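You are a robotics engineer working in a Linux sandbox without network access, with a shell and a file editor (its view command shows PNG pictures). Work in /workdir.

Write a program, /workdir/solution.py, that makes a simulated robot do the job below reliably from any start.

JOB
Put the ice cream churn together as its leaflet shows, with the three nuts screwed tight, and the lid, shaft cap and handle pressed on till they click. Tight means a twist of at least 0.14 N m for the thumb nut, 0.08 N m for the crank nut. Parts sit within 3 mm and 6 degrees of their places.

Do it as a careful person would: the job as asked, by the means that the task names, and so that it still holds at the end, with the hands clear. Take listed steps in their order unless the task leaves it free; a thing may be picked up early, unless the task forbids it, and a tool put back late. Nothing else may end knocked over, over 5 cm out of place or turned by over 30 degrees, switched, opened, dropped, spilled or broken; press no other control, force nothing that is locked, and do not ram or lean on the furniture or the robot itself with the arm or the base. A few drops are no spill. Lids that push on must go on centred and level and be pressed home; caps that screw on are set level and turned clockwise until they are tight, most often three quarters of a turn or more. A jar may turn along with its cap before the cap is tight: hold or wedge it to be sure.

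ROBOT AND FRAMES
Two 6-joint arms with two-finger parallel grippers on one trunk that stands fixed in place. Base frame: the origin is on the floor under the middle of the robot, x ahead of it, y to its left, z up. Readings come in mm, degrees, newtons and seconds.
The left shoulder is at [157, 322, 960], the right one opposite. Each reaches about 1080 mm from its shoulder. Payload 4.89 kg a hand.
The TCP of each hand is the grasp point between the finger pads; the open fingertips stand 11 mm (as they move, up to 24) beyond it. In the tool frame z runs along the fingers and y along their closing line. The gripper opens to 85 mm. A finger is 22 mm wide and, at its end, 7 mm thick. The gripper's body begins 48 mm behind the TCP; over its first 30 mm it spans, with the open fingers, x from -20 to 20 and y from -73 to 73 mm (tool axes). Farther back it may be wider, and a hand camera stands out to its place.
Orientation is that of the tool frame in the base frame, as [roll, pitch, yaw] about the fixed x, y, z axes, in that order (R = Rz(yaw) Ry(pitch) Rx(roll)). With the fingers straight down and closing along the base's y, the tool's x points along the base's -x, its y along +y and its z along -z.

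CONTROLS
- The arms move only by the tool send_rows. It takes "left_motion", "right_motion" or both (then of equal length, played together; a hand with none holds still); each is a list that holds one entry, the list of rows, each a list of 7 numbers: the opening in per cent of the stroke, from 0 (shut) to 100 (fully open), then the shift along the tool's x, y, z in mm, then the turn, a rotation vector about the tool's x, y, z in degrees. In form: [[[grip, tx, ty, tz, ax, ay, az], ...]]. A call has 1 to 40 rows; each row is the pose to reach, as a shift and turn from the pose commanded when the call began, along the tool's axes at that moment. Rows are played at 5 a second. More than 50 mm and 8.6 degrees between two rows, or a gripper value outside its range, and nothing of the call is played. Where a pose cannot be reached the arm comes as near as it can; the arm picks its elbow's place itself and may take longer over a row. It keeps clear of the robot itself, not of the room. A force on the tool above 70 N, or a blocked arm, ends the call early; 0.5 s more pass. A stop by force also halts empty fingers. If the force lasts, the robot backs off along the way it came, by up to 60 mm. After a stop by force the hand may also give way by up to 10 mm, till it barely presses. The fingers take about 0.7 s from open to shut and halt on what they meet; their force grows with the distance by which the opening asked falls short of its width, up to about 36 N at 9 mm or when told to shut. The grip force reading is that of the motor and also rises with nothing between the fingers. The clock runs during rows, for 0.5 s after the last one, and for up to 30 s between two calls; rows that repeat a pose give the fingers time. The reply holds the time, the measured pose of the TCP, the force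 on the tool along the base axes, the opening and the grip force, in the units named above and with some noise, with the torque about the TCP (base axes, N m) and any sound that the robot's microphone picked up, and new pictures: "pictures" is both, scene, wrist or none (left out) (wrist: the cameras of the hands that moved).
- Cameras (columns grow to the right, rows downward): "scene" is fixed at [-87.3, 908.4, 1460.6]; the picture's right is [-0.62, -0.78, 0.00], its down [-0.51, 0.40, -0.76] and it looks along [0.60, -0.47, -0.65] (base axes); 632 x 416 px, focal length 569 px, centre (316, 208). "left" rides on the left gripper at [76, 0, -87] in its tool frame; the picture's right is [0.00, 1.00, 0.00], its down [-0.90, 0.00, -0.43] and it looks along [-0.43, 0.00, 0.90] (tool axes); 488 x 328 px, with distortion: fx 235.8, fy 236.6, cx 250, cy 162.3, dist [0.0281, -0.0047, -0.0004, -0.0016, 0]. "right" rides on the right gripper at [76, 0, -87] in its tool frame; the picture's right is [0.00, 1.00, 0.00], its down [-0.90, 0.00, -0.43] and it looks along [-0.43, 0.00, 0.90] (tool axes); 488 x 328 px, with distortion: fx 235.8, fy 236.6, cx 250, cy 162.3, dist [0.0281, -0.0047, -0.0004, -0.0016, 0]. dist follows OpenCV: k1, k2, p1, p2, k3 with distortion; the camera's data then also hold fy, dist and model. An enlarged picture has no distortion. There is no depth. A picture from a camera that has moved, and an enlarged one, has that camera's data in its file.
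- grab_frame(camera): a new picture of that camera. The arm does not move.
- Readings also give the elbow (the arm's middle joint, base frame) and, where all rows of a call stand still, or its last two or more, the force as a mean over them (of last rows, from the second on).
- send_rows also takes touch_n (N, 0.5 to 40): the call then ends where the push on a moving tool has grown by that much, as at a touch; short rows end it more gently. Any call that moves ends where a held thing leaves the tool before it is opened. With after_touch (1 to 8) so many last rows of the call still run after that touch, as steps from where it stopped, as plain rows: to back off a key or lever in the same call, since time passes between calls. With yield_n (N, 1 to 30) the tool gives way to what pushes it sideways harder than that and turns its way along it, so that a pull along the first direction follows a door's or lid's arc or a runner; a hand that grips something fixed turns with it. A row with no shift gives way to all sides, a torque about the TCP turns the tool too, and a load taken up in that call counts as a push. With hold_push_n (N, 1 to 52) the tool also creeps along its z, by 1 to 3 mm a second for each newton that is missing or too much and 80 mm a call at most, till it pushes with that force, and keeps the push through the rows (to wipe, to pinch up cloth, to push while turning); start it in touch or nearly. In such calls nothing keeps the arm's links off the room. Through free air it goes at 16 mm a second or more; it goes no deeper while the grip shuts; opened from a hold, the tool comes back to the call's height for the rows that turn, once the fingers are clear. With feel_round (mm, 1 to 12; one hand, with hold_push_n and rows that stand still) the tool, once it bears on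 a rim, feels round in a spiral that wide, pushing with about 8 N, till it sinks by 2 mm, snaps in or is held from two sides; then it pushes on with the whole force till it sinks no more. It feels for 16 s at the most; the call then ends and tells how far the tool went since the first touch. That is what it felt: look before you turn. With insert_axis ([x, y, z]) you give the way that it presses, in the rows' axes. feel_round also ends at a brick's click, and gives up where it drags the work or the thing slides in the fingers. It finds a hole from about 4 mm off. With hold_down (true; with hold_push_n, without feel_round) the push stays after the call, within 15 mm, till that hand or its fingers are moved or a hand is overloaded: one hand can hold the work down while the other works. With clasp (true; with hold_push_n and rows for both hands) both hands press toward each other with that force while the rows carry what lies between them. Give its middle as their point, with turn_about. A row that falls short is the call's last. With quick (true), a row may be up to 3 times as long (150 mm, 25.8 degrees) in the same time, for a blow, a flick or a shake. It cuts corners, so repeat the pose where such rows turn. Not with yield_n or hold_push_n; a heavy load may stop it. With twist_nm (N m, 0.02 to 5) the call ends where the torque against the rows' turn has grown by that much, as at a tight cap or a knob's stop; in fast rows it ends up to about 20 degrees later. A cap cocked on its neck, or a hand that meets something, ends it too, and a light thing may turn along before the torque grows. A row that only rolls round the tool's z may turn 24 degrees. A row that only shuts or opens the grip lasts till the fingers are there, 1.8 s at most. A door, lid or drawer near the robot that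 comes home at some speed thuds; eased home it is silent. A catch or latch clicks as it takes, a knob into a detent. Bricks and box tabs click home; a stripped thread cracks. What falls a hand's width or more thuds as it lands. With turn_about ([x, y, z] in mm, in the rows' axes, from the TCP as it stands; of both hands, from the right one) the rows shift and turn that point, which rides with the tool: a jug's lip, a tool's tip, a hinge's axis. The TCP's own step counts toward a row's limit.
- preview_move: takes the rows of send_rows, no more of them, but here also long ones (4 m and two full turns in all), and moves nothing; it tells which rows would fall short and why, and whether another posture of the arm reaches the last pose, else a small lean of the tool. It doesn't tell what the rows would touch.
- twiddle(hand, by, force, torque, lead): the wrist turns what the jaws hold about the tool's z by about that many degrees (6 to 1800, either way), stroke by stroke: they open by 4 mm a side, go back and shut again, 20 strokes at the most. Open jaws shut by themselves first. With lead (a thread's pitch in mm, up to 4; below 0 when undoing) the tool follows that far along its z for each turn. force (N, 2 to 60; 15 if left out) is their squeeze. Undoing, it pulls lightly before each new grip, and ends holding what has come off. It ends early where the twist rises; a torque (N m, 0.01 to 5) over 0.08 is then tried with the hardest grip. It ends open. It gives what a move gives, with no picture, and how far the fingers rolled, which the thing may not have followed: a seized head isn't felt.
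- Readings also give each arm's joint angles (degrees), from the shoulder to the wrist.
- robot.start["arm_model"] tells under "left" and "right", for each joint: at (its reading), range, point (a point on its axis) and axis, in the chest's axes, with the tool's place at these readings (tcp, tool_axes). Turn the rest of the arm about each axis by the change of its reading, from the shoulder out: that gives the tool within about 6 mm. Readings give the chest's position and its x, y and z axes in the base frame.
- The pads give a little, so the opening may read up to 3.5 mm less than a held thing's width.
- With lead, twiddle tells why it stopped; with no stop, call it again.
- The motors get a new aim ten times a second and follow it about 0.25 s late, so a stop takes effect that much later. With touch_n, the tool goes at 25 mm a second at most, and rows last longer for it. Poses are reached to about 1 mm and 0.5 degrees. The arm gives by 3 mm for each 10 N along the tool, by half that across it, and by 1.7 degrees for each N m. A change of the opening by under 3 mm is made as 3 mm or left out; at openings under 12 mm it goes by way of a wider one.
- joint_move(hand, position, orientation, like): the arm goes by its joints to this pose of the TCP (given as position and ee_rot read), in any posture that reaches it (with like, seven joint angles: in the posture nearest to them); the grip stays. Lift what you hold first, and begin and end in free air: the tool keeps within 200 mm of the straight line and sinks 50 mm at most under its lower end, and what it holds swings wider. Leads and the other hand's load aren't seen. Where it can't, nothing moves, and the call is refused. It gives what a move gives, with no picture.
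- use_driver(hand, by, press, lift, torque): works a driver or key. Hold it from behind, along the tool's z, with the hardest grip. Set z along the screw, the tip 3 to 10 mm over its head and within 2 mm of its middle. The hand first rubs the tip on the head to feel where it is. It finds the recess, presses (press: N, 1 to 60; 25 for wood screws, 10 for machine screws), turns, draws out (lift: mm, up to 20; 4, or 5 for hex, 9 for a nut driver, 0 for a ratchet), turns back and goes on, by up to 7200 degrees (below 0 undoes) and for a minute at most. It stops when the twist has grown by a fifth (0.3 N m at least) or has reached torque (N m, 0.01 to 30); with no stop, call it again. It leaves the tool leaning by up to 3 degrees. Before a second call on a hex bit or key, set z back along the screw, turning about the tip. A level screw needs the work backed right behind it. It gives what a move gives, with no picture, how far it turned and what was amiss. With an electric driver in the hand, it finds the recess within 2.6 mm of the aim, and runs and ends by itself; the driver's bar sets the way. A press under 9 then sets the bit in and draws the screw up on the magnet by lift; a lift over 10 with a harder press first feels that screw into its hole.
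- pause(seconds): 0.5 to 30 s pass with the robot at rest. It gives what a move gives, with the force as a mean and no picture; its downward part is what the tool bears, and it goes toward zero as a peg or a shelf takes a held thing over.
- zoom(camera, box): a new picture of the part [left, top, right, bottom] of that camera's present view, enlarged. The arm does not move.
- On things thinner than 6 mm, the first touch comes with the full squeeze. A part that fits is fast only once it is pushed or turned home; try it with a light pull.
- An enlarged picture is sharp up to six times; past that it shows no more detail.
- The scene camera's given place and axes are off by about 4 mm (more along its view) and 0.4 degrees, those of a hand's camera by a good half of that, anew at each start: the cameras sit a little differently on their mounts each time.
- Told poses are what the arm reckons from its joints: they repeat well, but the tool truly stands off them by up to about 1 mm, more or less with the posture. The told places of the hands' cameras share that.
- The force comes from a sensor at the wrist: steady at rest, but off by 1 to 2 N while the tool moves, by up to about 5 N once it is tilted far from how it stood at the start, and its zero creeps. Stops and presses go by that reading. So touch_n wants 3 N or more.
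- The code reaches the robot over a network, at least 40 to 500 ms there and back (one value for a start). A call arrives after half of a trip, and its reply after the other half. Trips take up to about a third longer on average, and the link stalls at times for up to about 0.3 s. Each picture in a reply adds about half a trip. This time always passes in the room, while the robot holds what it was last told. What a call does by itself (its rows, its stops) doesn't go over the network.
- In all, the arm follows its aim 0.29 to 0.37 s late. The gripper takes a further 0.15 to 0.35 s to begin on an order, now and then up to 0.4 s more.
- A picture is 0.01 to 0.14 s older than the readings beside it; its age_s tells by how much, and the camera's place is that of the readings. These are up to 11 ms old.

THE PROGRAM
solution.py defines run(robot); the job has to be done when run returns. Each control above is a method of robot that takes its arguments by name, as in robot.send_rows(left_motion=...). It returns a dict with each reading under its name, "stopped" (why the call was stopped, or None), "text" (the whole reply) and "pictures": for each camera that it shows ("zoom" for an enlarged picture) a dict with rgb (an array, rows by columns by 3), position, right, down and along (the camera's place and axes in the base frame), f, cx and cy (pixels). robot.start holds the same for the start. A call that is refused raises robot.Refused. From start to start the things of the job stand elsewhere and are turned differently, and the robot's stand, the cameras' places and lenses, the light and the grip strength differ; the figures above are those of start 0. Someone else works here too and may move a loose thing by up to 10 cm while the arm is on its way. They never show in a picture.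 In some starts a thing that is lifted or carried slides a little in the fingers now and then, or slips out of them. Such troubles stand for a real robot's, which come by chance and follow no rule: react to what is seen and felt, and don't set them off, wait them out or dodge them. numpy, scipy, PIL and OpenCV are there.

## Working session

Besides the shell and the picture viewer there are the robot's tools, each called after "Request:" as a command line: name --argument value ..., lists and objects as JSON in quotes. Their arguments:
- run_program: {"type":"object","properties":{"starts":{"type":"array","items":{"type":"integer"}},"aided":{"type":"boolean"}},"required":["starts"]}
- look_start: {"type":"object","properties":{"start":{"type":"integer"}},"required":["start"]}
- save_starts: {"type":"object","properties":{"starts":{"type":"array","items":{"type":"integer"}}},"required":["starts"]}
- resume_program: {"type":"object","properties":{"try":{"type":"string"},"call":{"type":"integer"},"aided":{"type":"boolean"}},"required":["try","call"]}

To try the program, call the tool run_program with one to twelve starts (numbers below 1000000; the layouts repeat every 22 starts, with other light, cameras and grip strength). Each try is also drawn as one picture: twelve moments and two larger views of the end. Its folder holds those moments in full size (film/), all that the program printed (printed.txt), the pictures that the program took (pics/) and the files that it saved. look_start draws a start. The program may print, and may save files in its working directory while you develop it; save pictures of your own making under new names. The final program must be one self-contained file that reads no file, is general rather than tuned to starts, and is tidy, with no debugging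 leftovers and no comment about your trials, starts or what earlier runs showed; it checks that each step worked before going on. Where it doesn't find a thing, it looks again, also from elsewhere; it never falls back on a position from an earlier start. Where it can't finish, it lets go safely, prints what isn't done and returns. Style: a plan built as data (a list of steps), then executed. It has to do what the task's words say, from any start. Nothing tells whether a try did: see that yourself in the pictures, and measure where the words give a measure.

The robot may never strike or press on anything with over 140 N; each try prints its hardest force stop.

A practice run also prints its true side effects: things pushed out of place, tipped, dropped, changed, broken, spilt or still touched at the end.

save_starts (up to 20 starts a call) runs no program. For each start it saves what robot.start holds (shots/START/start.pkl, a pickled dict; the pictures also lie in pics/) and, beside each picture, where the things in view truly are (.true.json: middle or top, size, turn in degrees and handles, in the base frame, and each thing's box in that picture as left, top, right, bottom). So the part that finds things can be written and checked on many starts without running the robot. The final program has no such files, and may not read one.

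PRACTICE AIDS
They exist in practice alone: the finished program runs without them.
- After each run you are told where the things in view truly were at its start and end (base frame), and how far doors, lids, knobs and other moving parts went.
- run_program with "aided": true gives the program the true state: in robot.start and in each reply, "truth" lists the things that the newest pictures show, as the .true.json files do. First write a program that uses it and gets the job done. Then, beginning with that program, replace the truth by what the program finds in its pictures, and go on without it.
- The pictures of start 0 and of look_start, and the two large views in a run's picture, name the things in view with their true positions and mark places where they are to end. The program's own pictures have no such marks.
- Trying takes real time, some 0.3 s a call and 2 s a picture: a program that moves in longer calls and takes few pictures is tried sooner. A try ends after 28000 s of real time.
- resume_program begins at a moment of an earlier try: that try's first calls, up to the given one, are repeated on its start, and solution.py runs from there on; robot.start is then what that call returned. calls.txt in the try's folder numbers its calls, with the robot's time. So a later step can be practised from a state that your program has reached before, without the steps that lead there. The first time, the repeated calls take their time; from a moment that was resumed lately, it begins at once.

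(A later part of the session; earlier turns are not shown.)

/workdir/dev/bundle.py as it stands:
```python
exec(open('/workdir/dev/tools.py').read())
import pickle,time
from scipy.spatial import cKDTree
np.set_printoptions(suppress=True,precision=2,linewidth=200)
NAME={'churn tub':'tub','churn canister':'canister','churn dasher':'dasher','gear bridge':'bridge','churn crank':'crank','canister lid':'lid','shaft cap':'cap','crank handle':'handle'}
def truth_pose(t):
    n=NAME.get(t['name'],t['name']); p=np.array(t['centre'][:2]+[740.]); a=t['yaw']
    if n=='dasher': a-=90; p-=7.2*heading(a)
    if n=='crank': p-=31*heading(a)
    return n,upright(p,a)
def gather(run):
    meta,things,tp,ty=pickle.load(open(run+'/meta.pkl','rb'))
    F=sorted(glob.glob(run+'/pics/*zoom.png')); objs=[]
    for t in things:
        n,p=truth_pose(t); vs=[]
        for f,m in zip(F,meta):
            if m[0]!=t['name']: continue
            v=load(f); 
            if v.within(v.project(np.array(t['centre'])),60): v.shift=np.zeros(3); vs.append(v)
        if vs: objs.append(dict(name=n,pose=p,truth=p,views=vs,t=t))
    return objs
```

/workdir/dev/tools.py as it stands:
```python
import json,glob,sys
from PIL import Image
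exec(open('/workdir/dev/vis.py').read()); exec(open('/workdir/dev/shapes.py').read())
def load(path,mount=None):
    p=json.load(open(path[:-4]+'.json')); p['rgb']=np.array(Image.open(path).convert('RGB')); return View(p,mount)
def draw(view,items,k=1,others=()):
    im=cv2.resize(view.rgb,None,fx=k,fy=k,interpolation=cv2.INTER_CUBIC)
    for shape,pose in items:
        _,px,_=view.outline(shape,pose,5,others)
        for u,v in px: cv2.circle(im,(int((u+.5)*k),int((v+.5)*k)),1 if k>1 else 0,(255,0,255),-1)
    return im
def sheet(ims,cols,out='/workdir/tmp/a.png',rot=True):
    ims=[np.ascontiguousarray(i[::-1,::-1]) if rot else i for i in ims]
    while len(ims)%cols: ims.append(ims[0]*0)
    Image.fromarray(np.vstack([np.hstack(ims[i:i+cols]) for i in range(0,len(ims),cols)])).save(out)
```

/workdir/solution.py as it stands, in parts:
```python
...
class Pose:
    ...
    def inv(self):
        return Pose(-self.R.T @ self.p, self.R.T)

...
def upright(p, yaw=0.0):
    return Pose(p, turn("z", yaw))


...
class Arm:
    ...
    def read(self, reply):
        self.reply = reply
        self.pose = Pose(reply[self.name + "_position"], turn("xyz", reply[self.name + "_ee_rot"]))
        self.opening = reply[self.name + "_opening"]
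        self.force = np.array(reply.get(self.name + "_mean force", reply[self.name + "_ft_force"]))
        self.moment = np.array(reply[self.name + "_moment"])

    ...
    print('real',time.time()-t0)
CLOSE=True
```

View /workdir/tmp/a.png

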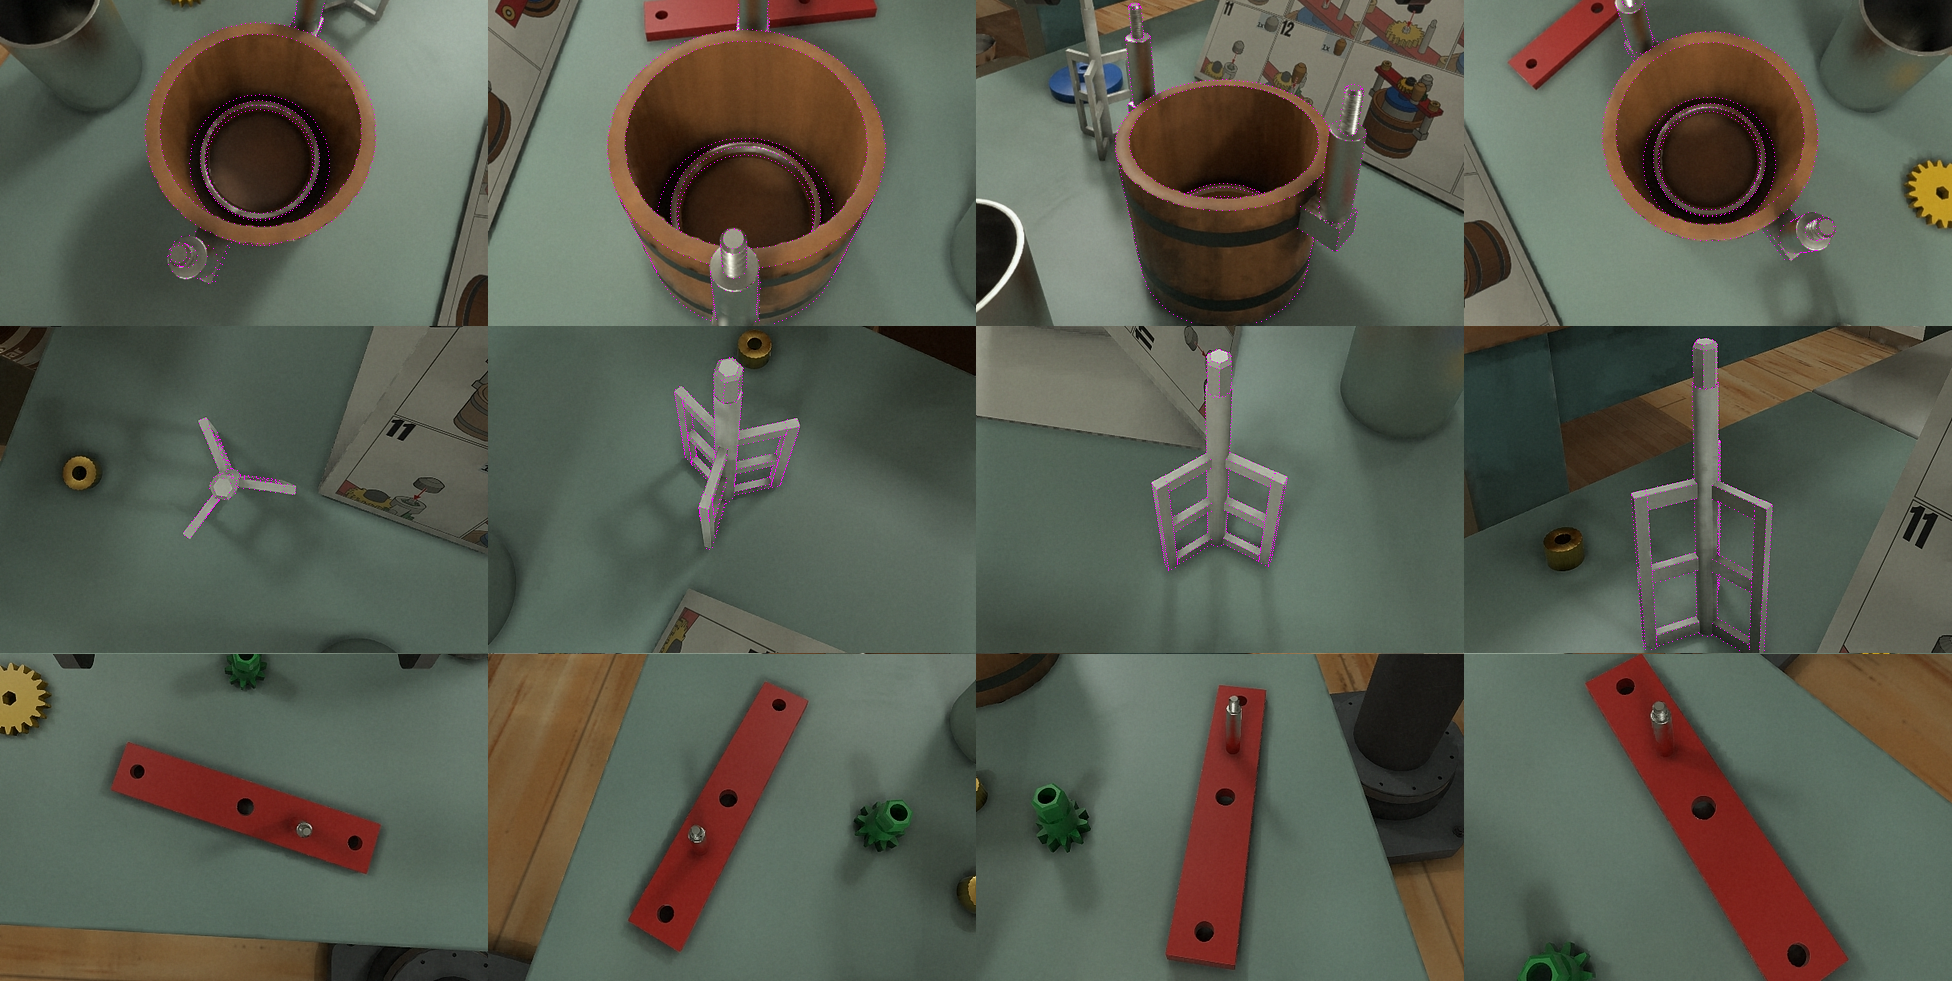

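```bash
cd /workdir
sed -i 's/^CLOSE=True/CLOSE=False/' solution.py; sed -i "s/^        print('survey'.*$//" solution.py; grep -h "^#" runs/013_start3/moves.txt | cut -c1-150 | head -30
```

```text
# 2 t 3.4 r 12  p [ 299.4 -679.2 1119.6] e [-0.6  0.8 -0.4] [ 0.3 -0.1 -0. ] F [0.3 1.1 0. ] M [-0.15  0.06 -0.03] w 85.0 85.1 
# 3 t 5.5 l 5 {'quick': True} p [ 801.6  235.  1133.2] e [-0.2 -0.4  0.2] [ 0.1 -0.3  0.2] F [ 1.3 -0.1 -0.3] M [ 0.    0.18 -0.02] w 85.0 85.1 
# 6 t 8.4 l 4 {'quick': True} p [ 653.7   77.4 1132.8] e [-0.3 -0.5  0.6] [ 0.  -0.3 -0.2] F [ 0.4 -0.3 -0.3] M [0.05 0.05 0.01] w 85.0 85.1 
# 9 t 11.2 l 4 {'quick': True} p [ 496.9  -78.  1133.8] e [-1.  -0.4 -0.3] [ 0.2 -0.2 -0.1] F [-0.9  0.4 -0.4] M [-0.04 -0.14 -0.02] w 85.0 85.1 
# 12 t 14.6 l 7 {'quick': True} p [695.3  29.8 985.5] e [ 0.3 -0.2  0. ] [-0.2 -0.1  0.2] F [-0.1 -0.4  0.1] M [ 0.05 -0.01 -0.01] w 85.0 85.1 
# 14 t 18.6 l 12 {'quick': True} p [727.   65.8 999.4] e [ 0.2 -0.1  0.2] [-0.1 -0.   0.1] F [ 1.3 -0.8 -0.3] M [ 0.08  0.17 -0.06] w 85.0 85.1 
# 16 t 21.7 l 8 {'quick': True} p [588.3  33.  972.4] e [-0.3  0.1  0.4] [ 0.2 -0.2  0.1] F [-1.   0.9 -0.3] M [-0.13 -0.1  -0.04] w 85.0 85.1 
# 18 t 25.1 l 10 {'quick': True} p [694.9  30.2 995.5] e [-0.1  0.2  0. ] [-0.1 -0.1 -0. ] F [-0.3 -0.4  0.2] M [ 0.04 -0.06  0.  ] w 85.0 85.1 
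# 20 t 28.4 l 9 {'quick': True} p [642.5 128.3 924.6] e [ 0.3 -0.6  0.9] [0.2 0.  0.1] F [ 0.2 -0.7 -0.1] M [ 0.12  0.   -0.02] w 85.0 85.1 
# 22 t 31.4 l 7 {'quick': True} p [600.3 150.2 922.6] e [0.3 0.2 0.6] [ 0.2  0.  -0. ] F [ 0.3 -1.1  0.2] M [0.17 0.04 0.  ] w 85.0 85.1 
# 24 t 35.3 l 12 {'quick': True} p [623.6 180.5 937.6] e [ 0.8 -0.3  0.7] [0.  0.  0.1] F [ 1.7 -0.7 -0.3] M [ 0.08  0.23 -0.07] w 85.0 85.1 
# 26 t 38.4 l 8 {'quick': True} p [515.1 145.  916. ] e [-0.2  0.1  0.8] [ 0.  -0.4 -0. ] F [-0.8  0.7 -0.5] M [-0.1  -0.09 -0.04] w 85.0 85.1 
# 28 t 41.2 l 6 {'quick': True} p [825.8 128.9 956.7] e [-0.2 -0.1 -0.3] [0.1 0.2 0.2] F [-0.5  0.   0.1] M [ 0.   -0.08  0.01] w 85.0 85.1 
# 30 t 45.2 l 12 {'quick': True} p [847.6 165.6 972.3] e [-0.   0.4  0.8] [-0.  -0.2 -0.1] F [ 1.3 -0.9 -0.3] M [ 0.09  0.17 -0.07] w 85.0 85.1 
# 32 t 48.4 l 8 {'quick': True} p [733.5 113.5 947.9] e [-0.2 -0.6  0.3] [ 0. -0.  0.] F [-1.4  0.5 -0.4] M [-0.07 -0.16 -0.02] w 85.0 85.1 
# 34 t 51.9 l 10 {'quick': True} p [826.  129.  967.2] e [0.  0.  0.2] [-0.1 -0.   0. ] F [ 0.2 -0.1 -0.6] M [0.01 0.02 0.01] w 85.0 85.1 
# 36 t 54.7 l 7 {'quick': True} p [ 612.9 -132.3  929.5] e [-0.2 -0.2 -0.2] [0.2 0.1 0. ] F [-0.9 -0.7 -0.2] M [ 0.14 -0.14 -0.05] w 85.0 85.1 
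# 38 t 57.7 l 7 {'quick': True} p [572.  -90.8 930.3] e [0.  0.2 0.4] [ 0.1 -0.2  0. ] F [ 0.2 -0.7 -0.7] M [0.11 0.02 0.01] w 85.0 85.1 
# 40 t 61.6 l 12 {'quick': True} p [609.8 -64.5 943.9] e [-0.3 -0.2  0.1] [ 0.1  0.1 -0.2] F [ 1.2 -0.8 -0.4] M [ 0.11  0.15 -0.06] w 85.0 85.1 
# 42 t 64.8 l 8 {'quick': True} p [472.1 -64.  917.3] e [-0.2  0.4 -0.1] [-0.3 -0.  -0. ] F [ 0.   0.2 -0.5] M [-0.06  0.    0.02] w 85.0 85.1 
# 44 t 68.3 l 10 {'quick': True} p [695.7 206.5 860.2] e [0.7 0.5 1.1] [ 0.2  0.1 -0.1] F [-0.1 -0.4  0.3] M [ 0.05 -0.01  0.  ] w 85.0 85.1 
# 46 t 73.0 l 16 {'quick': True} p [708.2 229.2 846.1] e [ 0.3 -0.5  0.5] [-0.  -0.2 -0.1] F [ 1.5 -0.7 -0.1] M [ 0.09  0.19 -0.04] w 85.0 85.1 
# 48 t 77.0 l 12 {'quick': True} p [602.5 187.2 880. ] e [-0.2 -0.2  0.6] [ 0.2 -0.4 -0.1] F [-1.6  0.5 -0.1] M [-0.07 -0.16 -0.02] w 85.0 85.1 
# 50 t 81.3 l 14 {'quick': True} p [695.  205.8 899.9] e [ 0.  -0.2  0.8] [ 0.1 -0.1  0. ] F [ 0.2 -0.7 -0.2] M [0.09 0.02 0.02] w 85.0 85.1 
# 52 t 86.0 l 16 {'quick': True} p [ 524.6 -200.8  844.7] e [-0.4  0.2  0.9] [-0.1 -0.2  0.1] F [ 0.4 -0.7 -0.3] M [0.09 0.05 0.01] w 85.0 85.1 
# 54 t 90.0 l 12 {'quick': True} p [ 548.7 -188.5  860.3] e [-0.3  0.4  0.1] [ 0.1 -0.3 -0. ] F [ 0.9 -1.1 -0.4] M [ 0.15  0.12 -0.06] w 85.0 85.1 
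# 56 t 93.1 l 8 {'quick': True} p [ 470.2 -177.3  846. ] e [-0.1  0.3  1. ] [0.  0.  0.3] F [ 0.6  0.2 -0.6] M [-0.07  0.05 -0.03] w 85.0 85.1 
# 58 t 96.8 l 10 {'quick': True} p [ 524.5 -200.6  854.2] e [-0.5  0.4  0.4] [-0.  0. -0.] F [-0.2 -0.4 -0.4] M [ 0.06 -0.03  0.01] w 85.0 85.1 
# 60 t 99.9 l 8 {'quick': True} p [ 386.1 -133.9  863. ] e [-0.2  0.6 -0.1] [-0.   0.2 -0. ] F [-0.4 -0.8 -0.6] M [ 0.17 -0.06 -0.04] w 85.0 85.1 
# 62 t 102.8 l 7 {'quick': True} p [366.5 -99.9 860.3] e [0.5 0.1 0.1] [0.1 0.1 0. ] F [ 0.4 -1.  -0.5] M [0.14 0.04 0.01] w 85.0 85.1 
```

Request:
run_program --starts '[24,26,27,29,30,31,32,33,34,35,36,37]' --aided true

```text
start 24: the program ran to its end; ended at 10 s after 10 calls; force stops 0; side effects: none; picture: runs/014_start24/film.png
truly, at the start (base frame, mm): churn tub middle [637.0, -73.0, 820.0], turned 132.0 degrees; churn canister middle [967.0, -11.0, 794.0], turned 55.0 degrees; churn dasher middle [810.0, 69.0, 814.0], turned 158.0 degrees; gear bridge middle [433.0, 41.0, 770.0], turned -147.0 degrees; large gear middle [613.0, 99.0, 745.0], turned -43.0 degrees; small gear middle [512.0, 1.0, 760.0], turned -38.0 degrees; churn crank middle [502.0, -174.0, 753.0], turned -20.0 degrees; canister lid middle [744.0, 180.0, 751.0], turned 73.0 degrees; thumb nut middle [553.0, 140.0, 747.0], turned -119.0 degrees; thumb nut middle [804.0, 262.0, 747.0], turned 112.0 degrees; shaft cap middle [578.0, 56.0, 747.0], turned 95.0 degrees; crank nut middle [449.0, -280.0, 748.0], turned 57.0 degrees; crank handle middle [696.0, 80.0, 752.0], turned 122.0 degrees; churn leaflet middle [790.0, -220.0, 873.0], turned -133.0 degrees
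truly, at the end (base frame, mm): churn tub middle [637.0, -73.0, 820.0], turned 132.0 degrees; churn canister middle [967.0, -11.0, 794.0], turned 55.0 degrees; churn dasher middle [810.0, 69.0, 814.0], turned 158.0 degrees; gear bridge middle [433.0, 41.0, 770.0], turned -147.0 degrees; large gear middle [613.0, 99.0, 745.0], turned -43.0 degrees; small gear middle [512.0, 1.0, 760.0], turned -38.0 degrees; churn crank middle [502.0, -174.0, 753.0], turned -20.0 degrees; canister lid middle [744.0, 180.0, 751.0], turned 73.0 degrees; thumb nut middle [553.0, 140.0, 747.0], turned -119.0 degrees; thumb nut middle [804.0, 262.0, 747.0], turned 112.0 degrees; shaft cap middle [578.0, 56.0, 747.0], turned 95.0 degrees; crank nut middle [449.0, -280.0, 748.0], turned 57.0 degrees; crank handle middle [696.0, 80.0, 752.0], turned 122.0 degrees
real 12.289328575134277

start 26: the program ran to its end; ended at 13 s after 10 calls; force stops 0; side effects: none; picture: runs/014_start26/film.png
truly, at the start (base frame, mm): churn tub middle [649.0, 5.0, 820.0], turned 138.0 degrees; churn canister middle [1016.0, 159.0, 794.0], turned -135.0 degrees; churn dasher middle [768.0, 123.0, 814.0], turned 108.0 degrees; gear bridge middle [619.0, 170.0, 770.0], turned -142.0 degrees; large gear middle [874.0, 131.0, 745.0], turned -133.0 degrees; small gear middle [518.0, 78.0, 760.0], turned -114.0 degrees; churn crank middle [500.0, -82.0, 753.0], turned -122.0 degrees; canister lid middle [909.0, 215.0, 751.0], turned 50.0 degrees; thumb nut middle [719.0, 309.0, 747.0], turned 31.0 degrees; thumb nut middle [631.0, 264.0, 747.0], turned -86.0 degrees; shaft cap middle [741.0, 226.0, 747.0], turned -23.0 degrees; crank nut middle [567.0, -202.0, 748.0], turned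 108.0 degrees; crank handle middle [421.0, 19.0, 752.0], turned -131.0 degrees; churn leaflet middle [836.0, -158.0, 873.0], turned -136.0 degrees
truly, at the end (base frame, mm): churn tub middle [649.0, 5.0, 820.0], turned 138.0 degrees; churn canister middle [1016.0, 159.0, 794.0], turned -135.0 degrees; churn dasher middle [768.0, 123.0, 814.0], turned 108.0 degrees; gear bridge middle [619.0, 170.0, 770.0], turned -142.0 degrees; large gear middle [874.0, 131.0, 745.0], turned -133.0 degrees; small gear middle [518.0, 78.0, 760.0], turned -114.0 degrees; churn crank middle [500.0, -82.0, 753.0], turned -122.0 degrees; canister lid middle [909.0, 215.0, 751.0], turned 50.0 degrees; thumb nut middle [719.0, 309.0, 747.0], turned 31.0 degrees; thumb nut middle [631.0, 264.0, 747.0], turned -86.0 degrees; shaft cap middle [741.0, 226.0, 747.0], turned -23.0 degrees; crank nut middle [567.0, -202.0, 748.0], turned 108.0 degrees; crank handle middle [421.0, 19.0, 752.0], turned -131.0 degrees
real 16.841384410858154

start 27: the program ran to its end; ended at 9 s after 10 calls; force stops 0; side effects: none; picture: runs/014_start27/film.png
truly, at the start (base frame, mm): churn tub middle [775.0, 55.0, 820.0], turned -128.0 degrees; churn canister middle [931.0, 168.0, 794.0], turned -137.0 degrees; churn dasher middle [997.0, 280.0, 814.0], turned -159.0 degrees; gear bridge middle [617.0, 123.0, 770.0], turned 41.0 degrees; large gear middle [741.0, 252.0, 745.0], turned 143.0 degrees; small gear middle [506.0, 12.0, 760.0], turned -94.0 degrees; churn crank middle [611.0, -12.0, 753.0], turned 39.0 degrees; canister lid middle [845.0, 298.0, 751.0], turned -37.0 degrees; thumb nut middle [758.0, 354.0, 747.0], turned 171.0 degrees; thumb nut middle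 [528.0, 144.0, 747.0], turned -83.0 degrees; shaft cap middle [581.0, 179.0, 747.0], turned 177.0 degrees; crank nut middle [428.0, -24.0, 748.0], turned 19.0 degrees; crank handle middle [650.0, -157.0, 752.0], turned -155.0 degrees
truly, at the end (base frame, mm): churn tub middle [775.0, 55.0, 820.0], turned -128.0 degrees; churn canister middle [931.0, 168.0, 794.0], turned -137.0 degrees; churn dasher middle [997.0, 280.0, 814.0], turned -159.0 degrees; gear bridge middle [617.0, 123.0, 770.0], turned 41.0 degrees; large gear middle [741.0, 252.0, 745.0], turned 143.0 degrees; small gear middle [506.0, 12.0, 760.0], turned -94.0 degrees; churn crank middle [611.0, -12.0, 753.0], turned 39.0 degrees; canister lid middle [845.0, 298.0, 751.0], turned -37.0 degrees; thumb nut middle [758.0, 354.0, 747.0], turned 171.0 degrees; thumb nut middle [528.0, 144.0, 747.0], turned -83.0 degrees; shaft cap middle [581.0, 179.0, 747.0], turned 177.0 degrees; crank nut middle [428.0, -24.0, 748.0], turned 19.0 degrees; crank handle middle [650.0, -157.0, 752.0], turned -155.0 degrees
real 10.930210828781128

start 29: the program ran to its end; ended at 9 s after 10 calls; force stops 0; side effects: none; picture: runs/014_start29/film.png
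truly, at the start (base frame, mm): churn tub middle [676.0, -8.0, 820.0], turned -134.0 degrees; churn canister middle [823.0, 81.0, 794.0], turned -141.0 degrees; churn dasher middle [981.0, 111.0, 814.0], turned 157.0 degrees; gear bridge middle [484.0, 54.0, 770.0], turned -135.0 degrees; large gear middle [603.0, -136.0, 745.0], turned 165.0 degrees; small gear middle [537.0, -100.0, 760.0], turned 178.0 degrees; churn crank middle [759.0, -69.0, 753.0], turned -140.0 degrees; canister lid middle [727.0, 282.0, 751.0], turned -143.0 degrees; thumb nut middle [766.0, 127.0, 747.0], turned 109.0 degrees; thumb nut middle [718.0, 141.0, 747.0], turned -98.0 degrees; shaft cap middle [792.0, 356.0, 747.0], turned 27.0 degrees; crank nut middle [572.0, 28.0, 748.0], turned 90.0 degrees; crank handle middle [397.0, -127.0, 752.0], turned 177.0 degrees; churn leaflet middle [843.0, -185.0, 873.0], turned -135.0 degrees; carton leaflet middle [1001.0, -344.0, 873.0], turned 45.0 degrees
truly, at the end (base frame, mm): churn tub middle [676.0, -8.0, 820.0], turned -134.0 degrees; churn canister middle [823.0, 81.0, 794.0], turned -141.0 degrees; churn dasher middle [981.0, 111.0, 814.0], turned 157.0 degrees; gear bridge middle [484.0, 54.0, 770.0], turned -135.0 degrees; large gear middle [603.0, -136.0, 745.0], turned 165.0 degrees; small gear middle [537.0, -100.0, 760.0], turned 178.0 degrees; churn crank middle [759.0, -69.0, 753.0], turned -140.0 degrees; canister lid middle [727.0, 282.0, 751.0], turned -143.0 degrees; thumb nut middle [766.0, 127.0, 747.0], turned 109.0 degrees; thumb nut middle [718.0, 141.0, 747.0], turned -98.0 degrees; shaft cap middle [792.0, 356.0, 747.0], turned 27.0 degrees; crank nut middle [572.0, 28.0, 748.0], turned 90.0 degrees; crank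 handle middle [397.0, -127.0, 752.0], turned 177.0 degrees
real 12.425441026687622

start 30: the program ran to its end; ended at 10 s after 10 calls; force stops 0; side effects: none; picture: runs/014_start30/film.png
truly, at the start (base frame, mm): churn tub middle [607.0, 535.0, 820.0], turned -3.0 degrees; churn canister middle [401.0, 653.0, 794.0], turned 97.0 degrees; churn dasher middle [437.0, 763.0, 814.0], turned -43.0 degrees; gear bridge middle [390.0, 395.0, 770.0], turned -85.0 degrees; large gear middle [505.0, 659.0, 745.0], turned -21.0 degrees; small gear middle [619.0, 167.0, 760.0], turned -160.0 degrees; churn crank middle [447.0, 146.0, 753.0], turned -27.0 degrees; canister lid middle [538.0, 759.0, 751.0], turned 96.0 degrees; thumb nut middle [437.0, 558.0, 747.0], turned -16.0 degrees; thumb nut middle [584.0, 311.0, 747.0], turned -29.0 degrees; shaft cap middle [702.0, 690.0, 747.0], turned -7.0 degrees; crank nut middle [363.0, 180.0, 748.0], turned -35.0 degrees; crank handle middle [495.0, 260.0, 752.0], turned 115.0 degrees; churn leaflet middle [816.0, 420.0, 873.0], turned -90.0 degrees
truly, at the end (base frame, mm): churn tub middle [607.0, 535.0, 820.0], turned -3.0 degrees; churn canister middle [401.0, 653.0, 794.0], turned 97.0 degrees; churn dasher middle [437.0, 763.0, 814.0], turned -43.0 degrees; gear bridge middle [390.0, 395.0, 770.0], turned -85.0 degrees; large gear middle [505.0, 659.0, 745.0], turned -21.0 degrees; small gear middle [619.0, 167.0, 760.0], turned -160.0 degrees; churn crank middle [447.0, 146.0, 753.0], turned -27.0 degrees; canister lid middle [538.0, 759.0, 751.0], turned 96.0 degrees; thumb nut middle [437.0, 558.0, 747.0], turned -16.0 degrees; thumb nut middle [584.0, 311.0, 747.0], turned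 -29.0 degrees; shaft cap middle [702.0, 690.0, 747.0], turned -7.0 degrees; crank nut middle [363.0, 180.0, 748.0], turned -35.0 degrees; crank handle middle [495.0, 260.0, 752.0], turned 115.0 degrees
real 11.529706478118896

start 31: the program ran to its end; ended at 10 s after 10 calls; force stops 0; side effects: none; picture: runs/014_start31/film.png
truly, at the start (base frame, mm): churn tub middle [762.0, 37.0, 820.0], turned -158.0 degrees; churn canister middle [955.0, 170.0, 794.0], turned -59.0 degrees; churn dasher middle [1097.0, 153.0, 814.0], turned 157.0 degrees; gear bridge middle [658.0, 232.0, 770.0], turned -139.0 degrees; large gear middle [803.0, 222.0, 745.0], turned 28.0 degrees; small gear middle [611.0, -235.0, 760.0], turned 31.0 degrees; churn crank middle [554.0, -114.0, 753.0], turned 76.0 degrees; canister lid middle [891.0, 337.0, 751.0], turned -162.0 degrees; thumb nut middle [726.0, 199.0, 747.0], turned 75.0 degrees; thumb nut middle [641.0, 119.0, 747.0], turned -24.0 degrees; shaft cap middle [1020.0, 229.0, 747.0], turned 123.0 degrees; crank nut middle [564.0, 103.0, 748.0], turned 50.0 degrees; crank handle middle [526.0, 0.0, 752.0], turned 119.0 degrees; churn leaflet middle [890.0, -127.0, 873.0], turned -135.0 degrees
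truly, at the end (base frame, mm): churn tub middle [762.0, 37.0, 820.0], turned -158.0 degrees; churn canister middle [955.0, 170.0, 794.0], turned -59.0 degrees; churn dasher middle [1097.0, 153.0, 814.0], turned 157.0 degrees; gear bridge middle [658.0, 232.0, 770.0], turned -139.0 degrees; large gear middle [803.0, 222.0, 745.0], turned 28.0 degrees; small gear middle [611.0, -235.0, 760.0], turned 31.0 degrees; churn crank middle [554.0, -114.0, 753.0], turned 76.0 degrees; canister lid middle [891.0, 337.0, 751.0], turned -162.0 degrees; thumb nut middle [726.0, 199.0, 747.0], turned 75.0 degrees; thumb nut middle [641.0, 119.0, 747.0], turned -24.0 degrees; shaft cap middle [1020.0, 229.0, 747.0], turned 123.0 degrees; crank nut middle [564.0, 103.0, 748.0], turned 50.0 degrees; crank handle middle [526.0, 0.0, 752.0], turned 119.0 degrees
real 11.68352222442627

start 32: the program ran to its end; ended at 9 s after 10 calls; force stops 0; side effects: none; picture: runs/014_start32/film.png
truly, at the start (base frame, mm): churn tub middle [662.0, 57.0, 820.0], turned -136.0 degrees; churn canister middle [829.0, 124.0, 794.0], turned -140.0 degrees; churn dasher middle [917.0, 216.0, 814.0], turned 170.0 degrees; gear bridge middle [586.0, 240.0, 770.0], turned -142.0 degrees; large gear middle [732.0, 234.0, 745.0], turned -179.0 degrees; small gear middle [717.0, -33.0, 760.0], turned -88.0 degrees; churn crank middle [470.0, -96.0, 753.0], turned -63.0 degrees; canister lid middle [789.0, 318.0, 751.0], turned -62.0 degrees; thumb nut middle [739.0, 464.0, 747.0], turned -7.0 degrees; thumb nut middle [539.0, 91.0, 747.0], turned -120.0 degrees; shaft cap middle [674.0, 321.0, 747.0], turned -60.0 degrees; crank nut middle [455.0, 55.0, 748.0], turned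 -51.0 degrees; crank handle middle [438.0, -9.0, 753.0], turned -20.0 degrees; churn leaflet middle [836.0, -118.0, 873.0], turned -135.0 degrees
truly, at the end (base frame, mm): churn tub middle [662.0, 57.0, 820.0], turned -136.0 degrees; churn canister middle [829.0, 124.0, 794.0], turned -140.0 degrees; churn dasher middle [917.0, 216.0, 814.0], turned 170.0 degrees; gear bridge middle [586.0, 240.0, 770.0], turned -142.0 degrees; large gear middle [732.0, 234.0, 745.0], turned -179.0 degrees; small gear middle [717.0, -33.0, 760.0], turned -88.0 degrees; churn crank middle [470.0, -96.0, 753.0], turned -63.0 degrees; canister lid middle [789.0, 318.0, 751.0], turned -62.0 degrees; thumb nut middle [739.0, 464.0, 747.0], turned -7.0 degrees; thumb nut middle [539.0, 91.0, 747.0], turned -120.0 degrees; shaft cap middle [674.0, 321.0, 747.0], turned -60.0 degrees; crank nut middle [455.0, 55.0, 748.0], turned -51.0 degrees; crank handle middle [438.0, -9.0, 753.0], turned -20.0 degrees
real 14.113026857376099

start 33: the program ran to its end; ended at 14 s after 10 calls; force stops 0; side effects: none; picture: runs/014_start33/film.png
truly, at the start (base frame, mm): churn tub middle [706.0, 63.0, 820.0], turned -130.0 degrees; churn canister middle [887.0, 149.0, 794.0], turned -34.0 degrees; churn dasher middle [997.0, 252.0, 814.0], turned -31.0 degrees; gear bridge middle [620.0, 175.0, 770.0], turned -119.0 degrees; large gear middle [779.0, 201.0, 745.0], turned 5.0 degrees; small gear middle [462.0, 75.0, 760.0], turned 59.0 degrees; churn crank middle [565.0, -198.0, 753.0], turned -101.0 degrees; canister lid middle [833.0, 392.0, 751.0], turned 1.0 degrees; thumb nut middle [915.0, 236.0, 747.0], turned 131.0 degrees; thumb nut middle [832.0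, -13.0, 747.0], turned 108.0 degrees; shaft cap middle [959.0, 200.0, 747.0], turned -118.0 degrees; crank nut middle [713.0, -112.0, 748.0], turned -115.0 degrees; crank handle middle [527.0, -28.0, 752.0], turned 101.0 degrees
truly, at the end (base frame, mm): churn tub middle [706.0, 63.0, 820.0], turned -130.0 degrees; churn canister middle [887.0, 149.0, 794.0], turned -34.0 degrees; churn dasher middle [997.0, 252.0, 814.0], turned -31.0 degrees; gear bridge middle [620.0, 175.0, 770.0], turned -119.0 degrees; large gear middle [779.0, 201.0, 745.0], turned 5.0 degrees; small gear middle [462.0, 75.0, 760.0], turned 59.0 degrees; churn crank middle [565.0, -198.0, 753.0], turned -101.0 degrees; canister lid middle [833.0, 392.0, 751.0], turned 1.0 degrees; thumb nut middle [915.0, 236.0, 747.0], turned 131.0 degrees; thumb nut middle [832.0, -13.0, 747.0], turned 108.0 degrees; shaft cap middle [959.0, 200.0, 747.0], turned -118.0 degrees; crank nut middle [713.0, -112.0, 748.0], turned -115.0 degrees; crank handle middle [527.0, -28.0, 752.0], turned 101.0 degrees
real 17.0062415599823

start 34: the program ran to its end; ended at 10 s after 10 calls; force stops 0; side effects: none; picture: runs/014_start34/film.png
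truly, at the start (base frame, mm): churn tub middle [724.0, 82.0, 820.0], turned -138.0 degrees; churn canister middle [884.0, 138.0, 794.0], turned -133.0 degrees; churn dasher middle [916.0, 292.0, 814.0], turned 80.0 degrees; gear bridge middle [598.0, 237.0, 770.0], turned -138.0 degrees; large gear middle [951.0, 206.0, 745.0], turned 137.0 degrees; small gear middle [482.0, 52.0, 760.0], turned 19.0 degrees; churn crank middle [569.0, -20.0, 753.0], turned -98.0 degrees; canister lid middle [760.0, 344.0, 751.0], turned 129.0 degrees; thumb nut middle [822.0, 210.0, 747.0], turned -69.0 degrees; thumb nut middle [551.0, 120.0, 747.0], turned 58.0 degrees; shaft cap middle [1045.0, 202.0, 747.0], turned 133.0 degrees; crank nut middle [451.0, -43.0, 748.0], turned 39.0 degrees; crank handle middle [656.0, 208.0, 752.0], turned 143.0 degrees; churn leaflet middle [878.0, -79.0, 873.0], turned -135.0 degrees
truly, at the end (base frame, mm): churn tub middle [724.0, 82.0, 820.0], turned -138.0 degrees; churn canister middle [884.0, 138.0, 794.0], turned -133.0 degrees; churn dasher middle [916.0, 292.0, 814.0], turned 80.0 degrees; gear bridge middle [598.0, 237.0, 770.0], turned -138.0 degrees; large gear middle [951.0, 206.0, 745.0], turned 137.0 degrees; small gear middle [482.0, 52.0, 760.0], turned 19.0 degrees; churn crank middle [569.0, -20.0, 753.0], turned -98.0 degrees; canister lid middle [760.0, 344.0, 751.0], turned 129.0 degrees; thumb nut middle [822.0, 210.0, 747.0], turned -69.0 degrees; thumb nut middle [551.0, 120.0, 747.0], turned 58.0 degrees; shaft cap middle [1045.0, 202.0, 747.0], turned 133.0 degrees; crank nut middle [451.0, -43.0, 748.0], turned 39.0 degrees; crank handle middle [656.0, 208.0, 752.0], turned 143.0 degrees
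real 13.740327835083008

start 35: the program ran to its end; ended at 11 s after 10 calls; force stops 0; side effects: none; picture: runs/014_start35/film.png
truly, at the start (base frame, mm): churn tub middle [683.0, 47.0, 820.0], turned -35.0 degrees; churn canister middle [815.0, 196.0, 794.0], turned -46.0 degrees; churn dasher middle [955.0, 183.0, 814.0], turned -42.0 degrees; gear bridge middle [631.0, 175.0, 770.0], turned -135.0 degrees; large gear middle [809.0, 339.0, 745.0], turned 169.0 degrees; small gear middle [620.0, -70.0, 760.0], turned 148.0 degrees; churn crank middle [531.0, -15.0, 753.0], turned -113.0 degrees; canister lid middle [905.0, 283.0, 751.0], turned 127.0 degrees; thumb nut middle [613.0, 223.0, 747.0], turned 98.0 degrees; thumb nut middle [521.0, 84.0, 747.0], turned -176.0 degrees; shaft cap middle [920.0, 391.0, 747.0], turned -119.0 degrees; crank nut middle [793.0, -19.0, 748.0], turned -7.0 degrees; crank handle middle [587.0, -145.0, 752.0], turned 95.0 degrees
truly, at the end (base frame, mm): churn tub middle [683.0, 47.0, 820.0], turned -35.0 degrees; churn canister middle [815.0, 196.0, 794.0], turned -46.0 degrees; churn dasher middle [955.0, 183.0, 814.0], turned -42.0 degrees; gear bridge middle [631.0, 175.0, 770.0], turned -135.0 degrees; large gear middle [809.0, 339.0, 745.0], turned 169.0 degrees; small gear middle [620.0, -70.0, 760.0], turned 148.0 degrees; churn crank middle [531.0, -15.0, 753.0], turned -113.0 degrees; canister lid middle [905.0, 283.0, 751.0], turned 127.0 degrees; thumb nut middle [613.0, 223.0, 747.0], turned 98.0 degrees; thumb nut middle [521.0, 84.0, 747.0], turned -176.0 degrees; shaft cap middle [920.0, 391.0, 747.0], turned -119.0 degrees; crank nut middle [793.0, -19.0, 748.0],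 turned -7.0 degrees; crank handle middle [587.0, -145.0, 752.0], turned 95.0 degrees
real 13.037980556488037

start 36: the program ran to its end; ended at 10 s after 10 calls; force stops 0; side effects: none; picture: runs/014_start36/film.png
truly, at the start (base frame, mm): churn tub middle [586.0, 435.0, 820.0], turned 88.0 degrees; churn canister middle [669.0, 247.0, 794.0], turned 179.0 degrees; churn dasher middle [651.0, 661.0, 814.0], turned 79.0 degrees; gear bridge middle [422.0, 370.0, 770.0], turned 132.0 degrees; large gear middle [493.0, 575.0, 745.0], turned -149.0 degrees; small gear middle [622.0, 106.0, 760.0], turned -132.0 degrees; churn crank middle [454.0, 216.0, 753.0], turned 159.0 degrees; canister lid middle [487.0, 730.0, 751.0], turned 80.0 degrees; thumb nut middle [622.0, 574.0, 747.0], turned 163.0 degrees; thumb nut middle [387.0, 698.0, 747.0], turned -180.0 degrees; shaft cap middle [485.0, 480.0, 747.0], turned 46.0 degrees; crank nut middle [576.0, 180.0, 748.0], turned -168.0 degrees; crank handle middle [410.0, 73.0, 752.0], turned 122.0 degrees
truly, at the end (base frame, mm): churn tub middle [586.0, 435.0, 820.0], turned 88.0 degrees; churn canister middle [669.0, 247.0, 794.0], turned 179.0 degrees; churn dasher middle [651.0, 661.0, 814.0], turned 79.0 degrees; gear bridge middle [422.0, 370.0, 770.0], turned 132.0 degrees; large gear middle [493.0, 575.0, 745.0], turned -149.0 degrees; small gear middle [622.0, 106.0, 760.0], turned -132.0 degrees; churn crank middle [454.0, 216.0, 753.0], turned 159.0 degrees; canister lid middle [487.0, 730.0, 751.0], turned 80.0 degrees; thumb nut middle [622.0, 574.0, 747.0], turned 163.0 degrees; thumb nut middle [387.0, 698.0, 747.0], turned -180.0 degrees; shaft cap middle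 [485.0, 480.0, 747.0], turned 46.0 degrees; crank nut middle [576.0, 180.0, 748.0], turned -168.0 degrees; crank handle middle [410.0, 73.0, 752.0], turned 122.0 degrees
real 12.347941637039185

start 37: the program ran to its end; ended at 9 s after 10 calls; force stops 0; side effects: none; picture: runs/014_start37/film.png
truly, at the start (base frame, mm): churn tub middle [807.0, 16.0, 820.0], turned 149.0 degrees; churn canister middle [925.0, 106.0, 794.0], turned -142.0 degrees; churn dasher middle [1017.0, 185.0, 814.0], turned -118.0 degrees; gear bridge middle [826.0, 247.0, 770.0], turned -142.0 degrees; large gear middle [900.0, 417.0, 745.0], turned 164.0 degrees; small gear middle [555.0, -86.0, 760.0], turned -155.0 degrees; churn crank middle [654.0, -177.0, 753.0], turned -96.0 degrees; canister lid middle [975.0, 307.0, 751.0], turned -139.0 degrees; thumb nut middle [630.0, 114.0, 747.0], turned 151.0 degrees; thumb nut middle [690.0, 144.0, 747.0], turned -114.0 degrees; shaft cap middle [884.0, 193.0, 747.0], turned 104.0 degrees; crank nut middle [699.0, 94.0, 748.0], turned 40.0 degrees; crank handle middle [634.0, -81.0, 752.0], turned -92.0 degrees
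truly, at the end (base frame, mm): churn tub middle [807.0, 16.0, 820.0], turned 149.0 degrees; churn canister middle [925.0, 106.0, 794.0], turned -142.0 degrees; churn dasher middle [1017.0, 185.0, 814.0], turned -118.0 degrees; gear bridge middle [826.0, 247.0, 770.0], turned -142.0 degrees; large gear middle [900.0, 417.0, 745.0], turned 164.0 degrees; small gear middle [555.0, -86.0, 760.0], turned -155.0 degrees; churn crank middle [654.0, -177.0, 753.0], turned -96.0 degrees; canister lid middle [975.0, 307.0, 751.0], turned -139.0 degrees; thumb nut middle [630.0, 114.0, 747.0], turned 151.0 degrees; thumb nut middle [690.0, 144.0, 747.0], turned -114.0 degrees; shaft cap middle [884.0, 193.0, 747.0], turned 104.0 degrees; crank nut middle [699.0, 94.0, 748.0], turned 40.0 degrees; crank handle middle [634.0, -81.0, 752.0], turned -92.0 degrees
real 12.15176796913147
```

```bash
cd /workdir; for d in runs/014*; do echo $d $(stat -c %y $d/solution.py | cut -c12-19) $(stat -c %y $d/printed.txt | cut -c12-19) $(stat -c %y $d/film.png| cut -c12-19); done
cat > tmp/l1.py <<'E'
exec(open('/workdir/dev/bundle.py').read()); exec(open('/workdir/dev/find.py').read())
for d in sorted(glob.glob('runs/01[234]_start*')):
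    s=int(d.split('start')[1]); meta,things,tp,ty=pickle.load(open(d+'/meta.pkl','rb'))
    T=upright(tp,ty); L=None
    for k in (s%22,s%22+22):
        for f in glob.glob(f'shots/{k}/pics/*.true.json'):
            j=json.load(open(f)); j=j if isinstance(j,list) else j.get('things',j)
            for t in j:
                if t['name']=='churn leaflet': L=t
    print(s,ty,tp,L and (T.inv()(L['centre']),L['yaw']-ty,L['size']))
E
python tmp/l1.py
```

```text
runs/014_start24 22:11:37 22:11:50 00:00:00
runs/014_start26 22:11:08 22:11:26 00:00:00
runs/014_start27 22:10:35 22:10:47 00:00:00
runs/014_start29 22:11:39 22:11:52 00:00:00
runs/014_start30 22:11:05 22:11:18 00:00:00
runs/014_start31 22:10:40 22:10:52 00:00:00
runs/014_start32 22:11:11 22:11:25 00:00:00
runs/014_start33 22:11:10 22:11:27 00:00:00
runs/014_start34 22:11:27 22:11:42 00:00:00
runs/014_start35 22:10:40 22:10:54 00:00:00
runs/014_start36 22:10:43 22:10:56 00:00:00
runs/014_start37 22:11:35 22:11:48 00:00:00
1 -45.00000000000001 [674.46 -89.59 740.  ] (array([185.93,   1.5 , 133.  ]), -90.0, [420.0, 193.0, 265.0])
15 -45.00000000000001 [849.82  29.21 740.  ] (array([196.14,  -6.38, 133.  ]), -90.0, [420.0, 193.0, 265.0])
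6 0.0 [632. 520. 740.] None
9 -45.00000000000001 [776.28  23.55 740.  ] (array([186.86, -26.05, 133.  ]), -90.0, [420.0, 193.0, 265.0])
0 0.0 [640. 416. 740.] None
3 -45.00000000000001 [742.34 -10.39 740.  ] (array([181.21, -23.3 , 133.  ]), -91.0, [420.0, 193.0, 265.0])
24 -45.00000000000001 [668.8  -83.93 740.  ] (array([181.91, -10.52, 133.  ]), -88.0, [420.0, 193.0, 265.0])
26 -45.00000000000001 [748.   -16.05 740.  ] (array([162.6 , -38.15, 133.  ]), -91.0, [420.0, 193.0, 265.0])
27 -45.00000000000001 [776.28  23.55 740.  ] (array([186.86,  44.67, 133.  ]), -89.0, [420.0, 193.0, 265.0])
29 -45.00000000000001 [714.06 -49.99 740.  ] (array([186.64,  -4.29, 133.  ]), -90.0, [420.0, 193.0, 265.0])
30 0.0 [632. 464. 740.] (array([184., -44., 133.]), -90.0, [420.0, 193.0, 265.0])
31 -45.00000000000001 [781.94  29.21 740.  ] (array([186.86, -34.05, 133.  ]), -90.0, [420.0, 193.0, 265.0])
32 -45.00000000000001 [708.4   23.55 740.  ] (array([190.32,  -9.87, 133.  ]), -90.0, [420.0, 193.0, 265.0])
33 -45.00000000000001 [770.63  17.89 740.  ] None
34 -45.00000000000001 [742.34  57.49 740.  ] (array([192.44,  -0.59, 133.  ]), -90.0, [420.0, 193.0, 265.0])
35 -45.00000000000001 [781.94  17.89 740.  ] None
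36 0.0 [640. 416. 740.] None
37 -45.00000000000001 [849.82  17.89 740.  ] (array([188.14,   1.62, 133.  ]), -90.0, [420.0, 193.0, 265.0])
```

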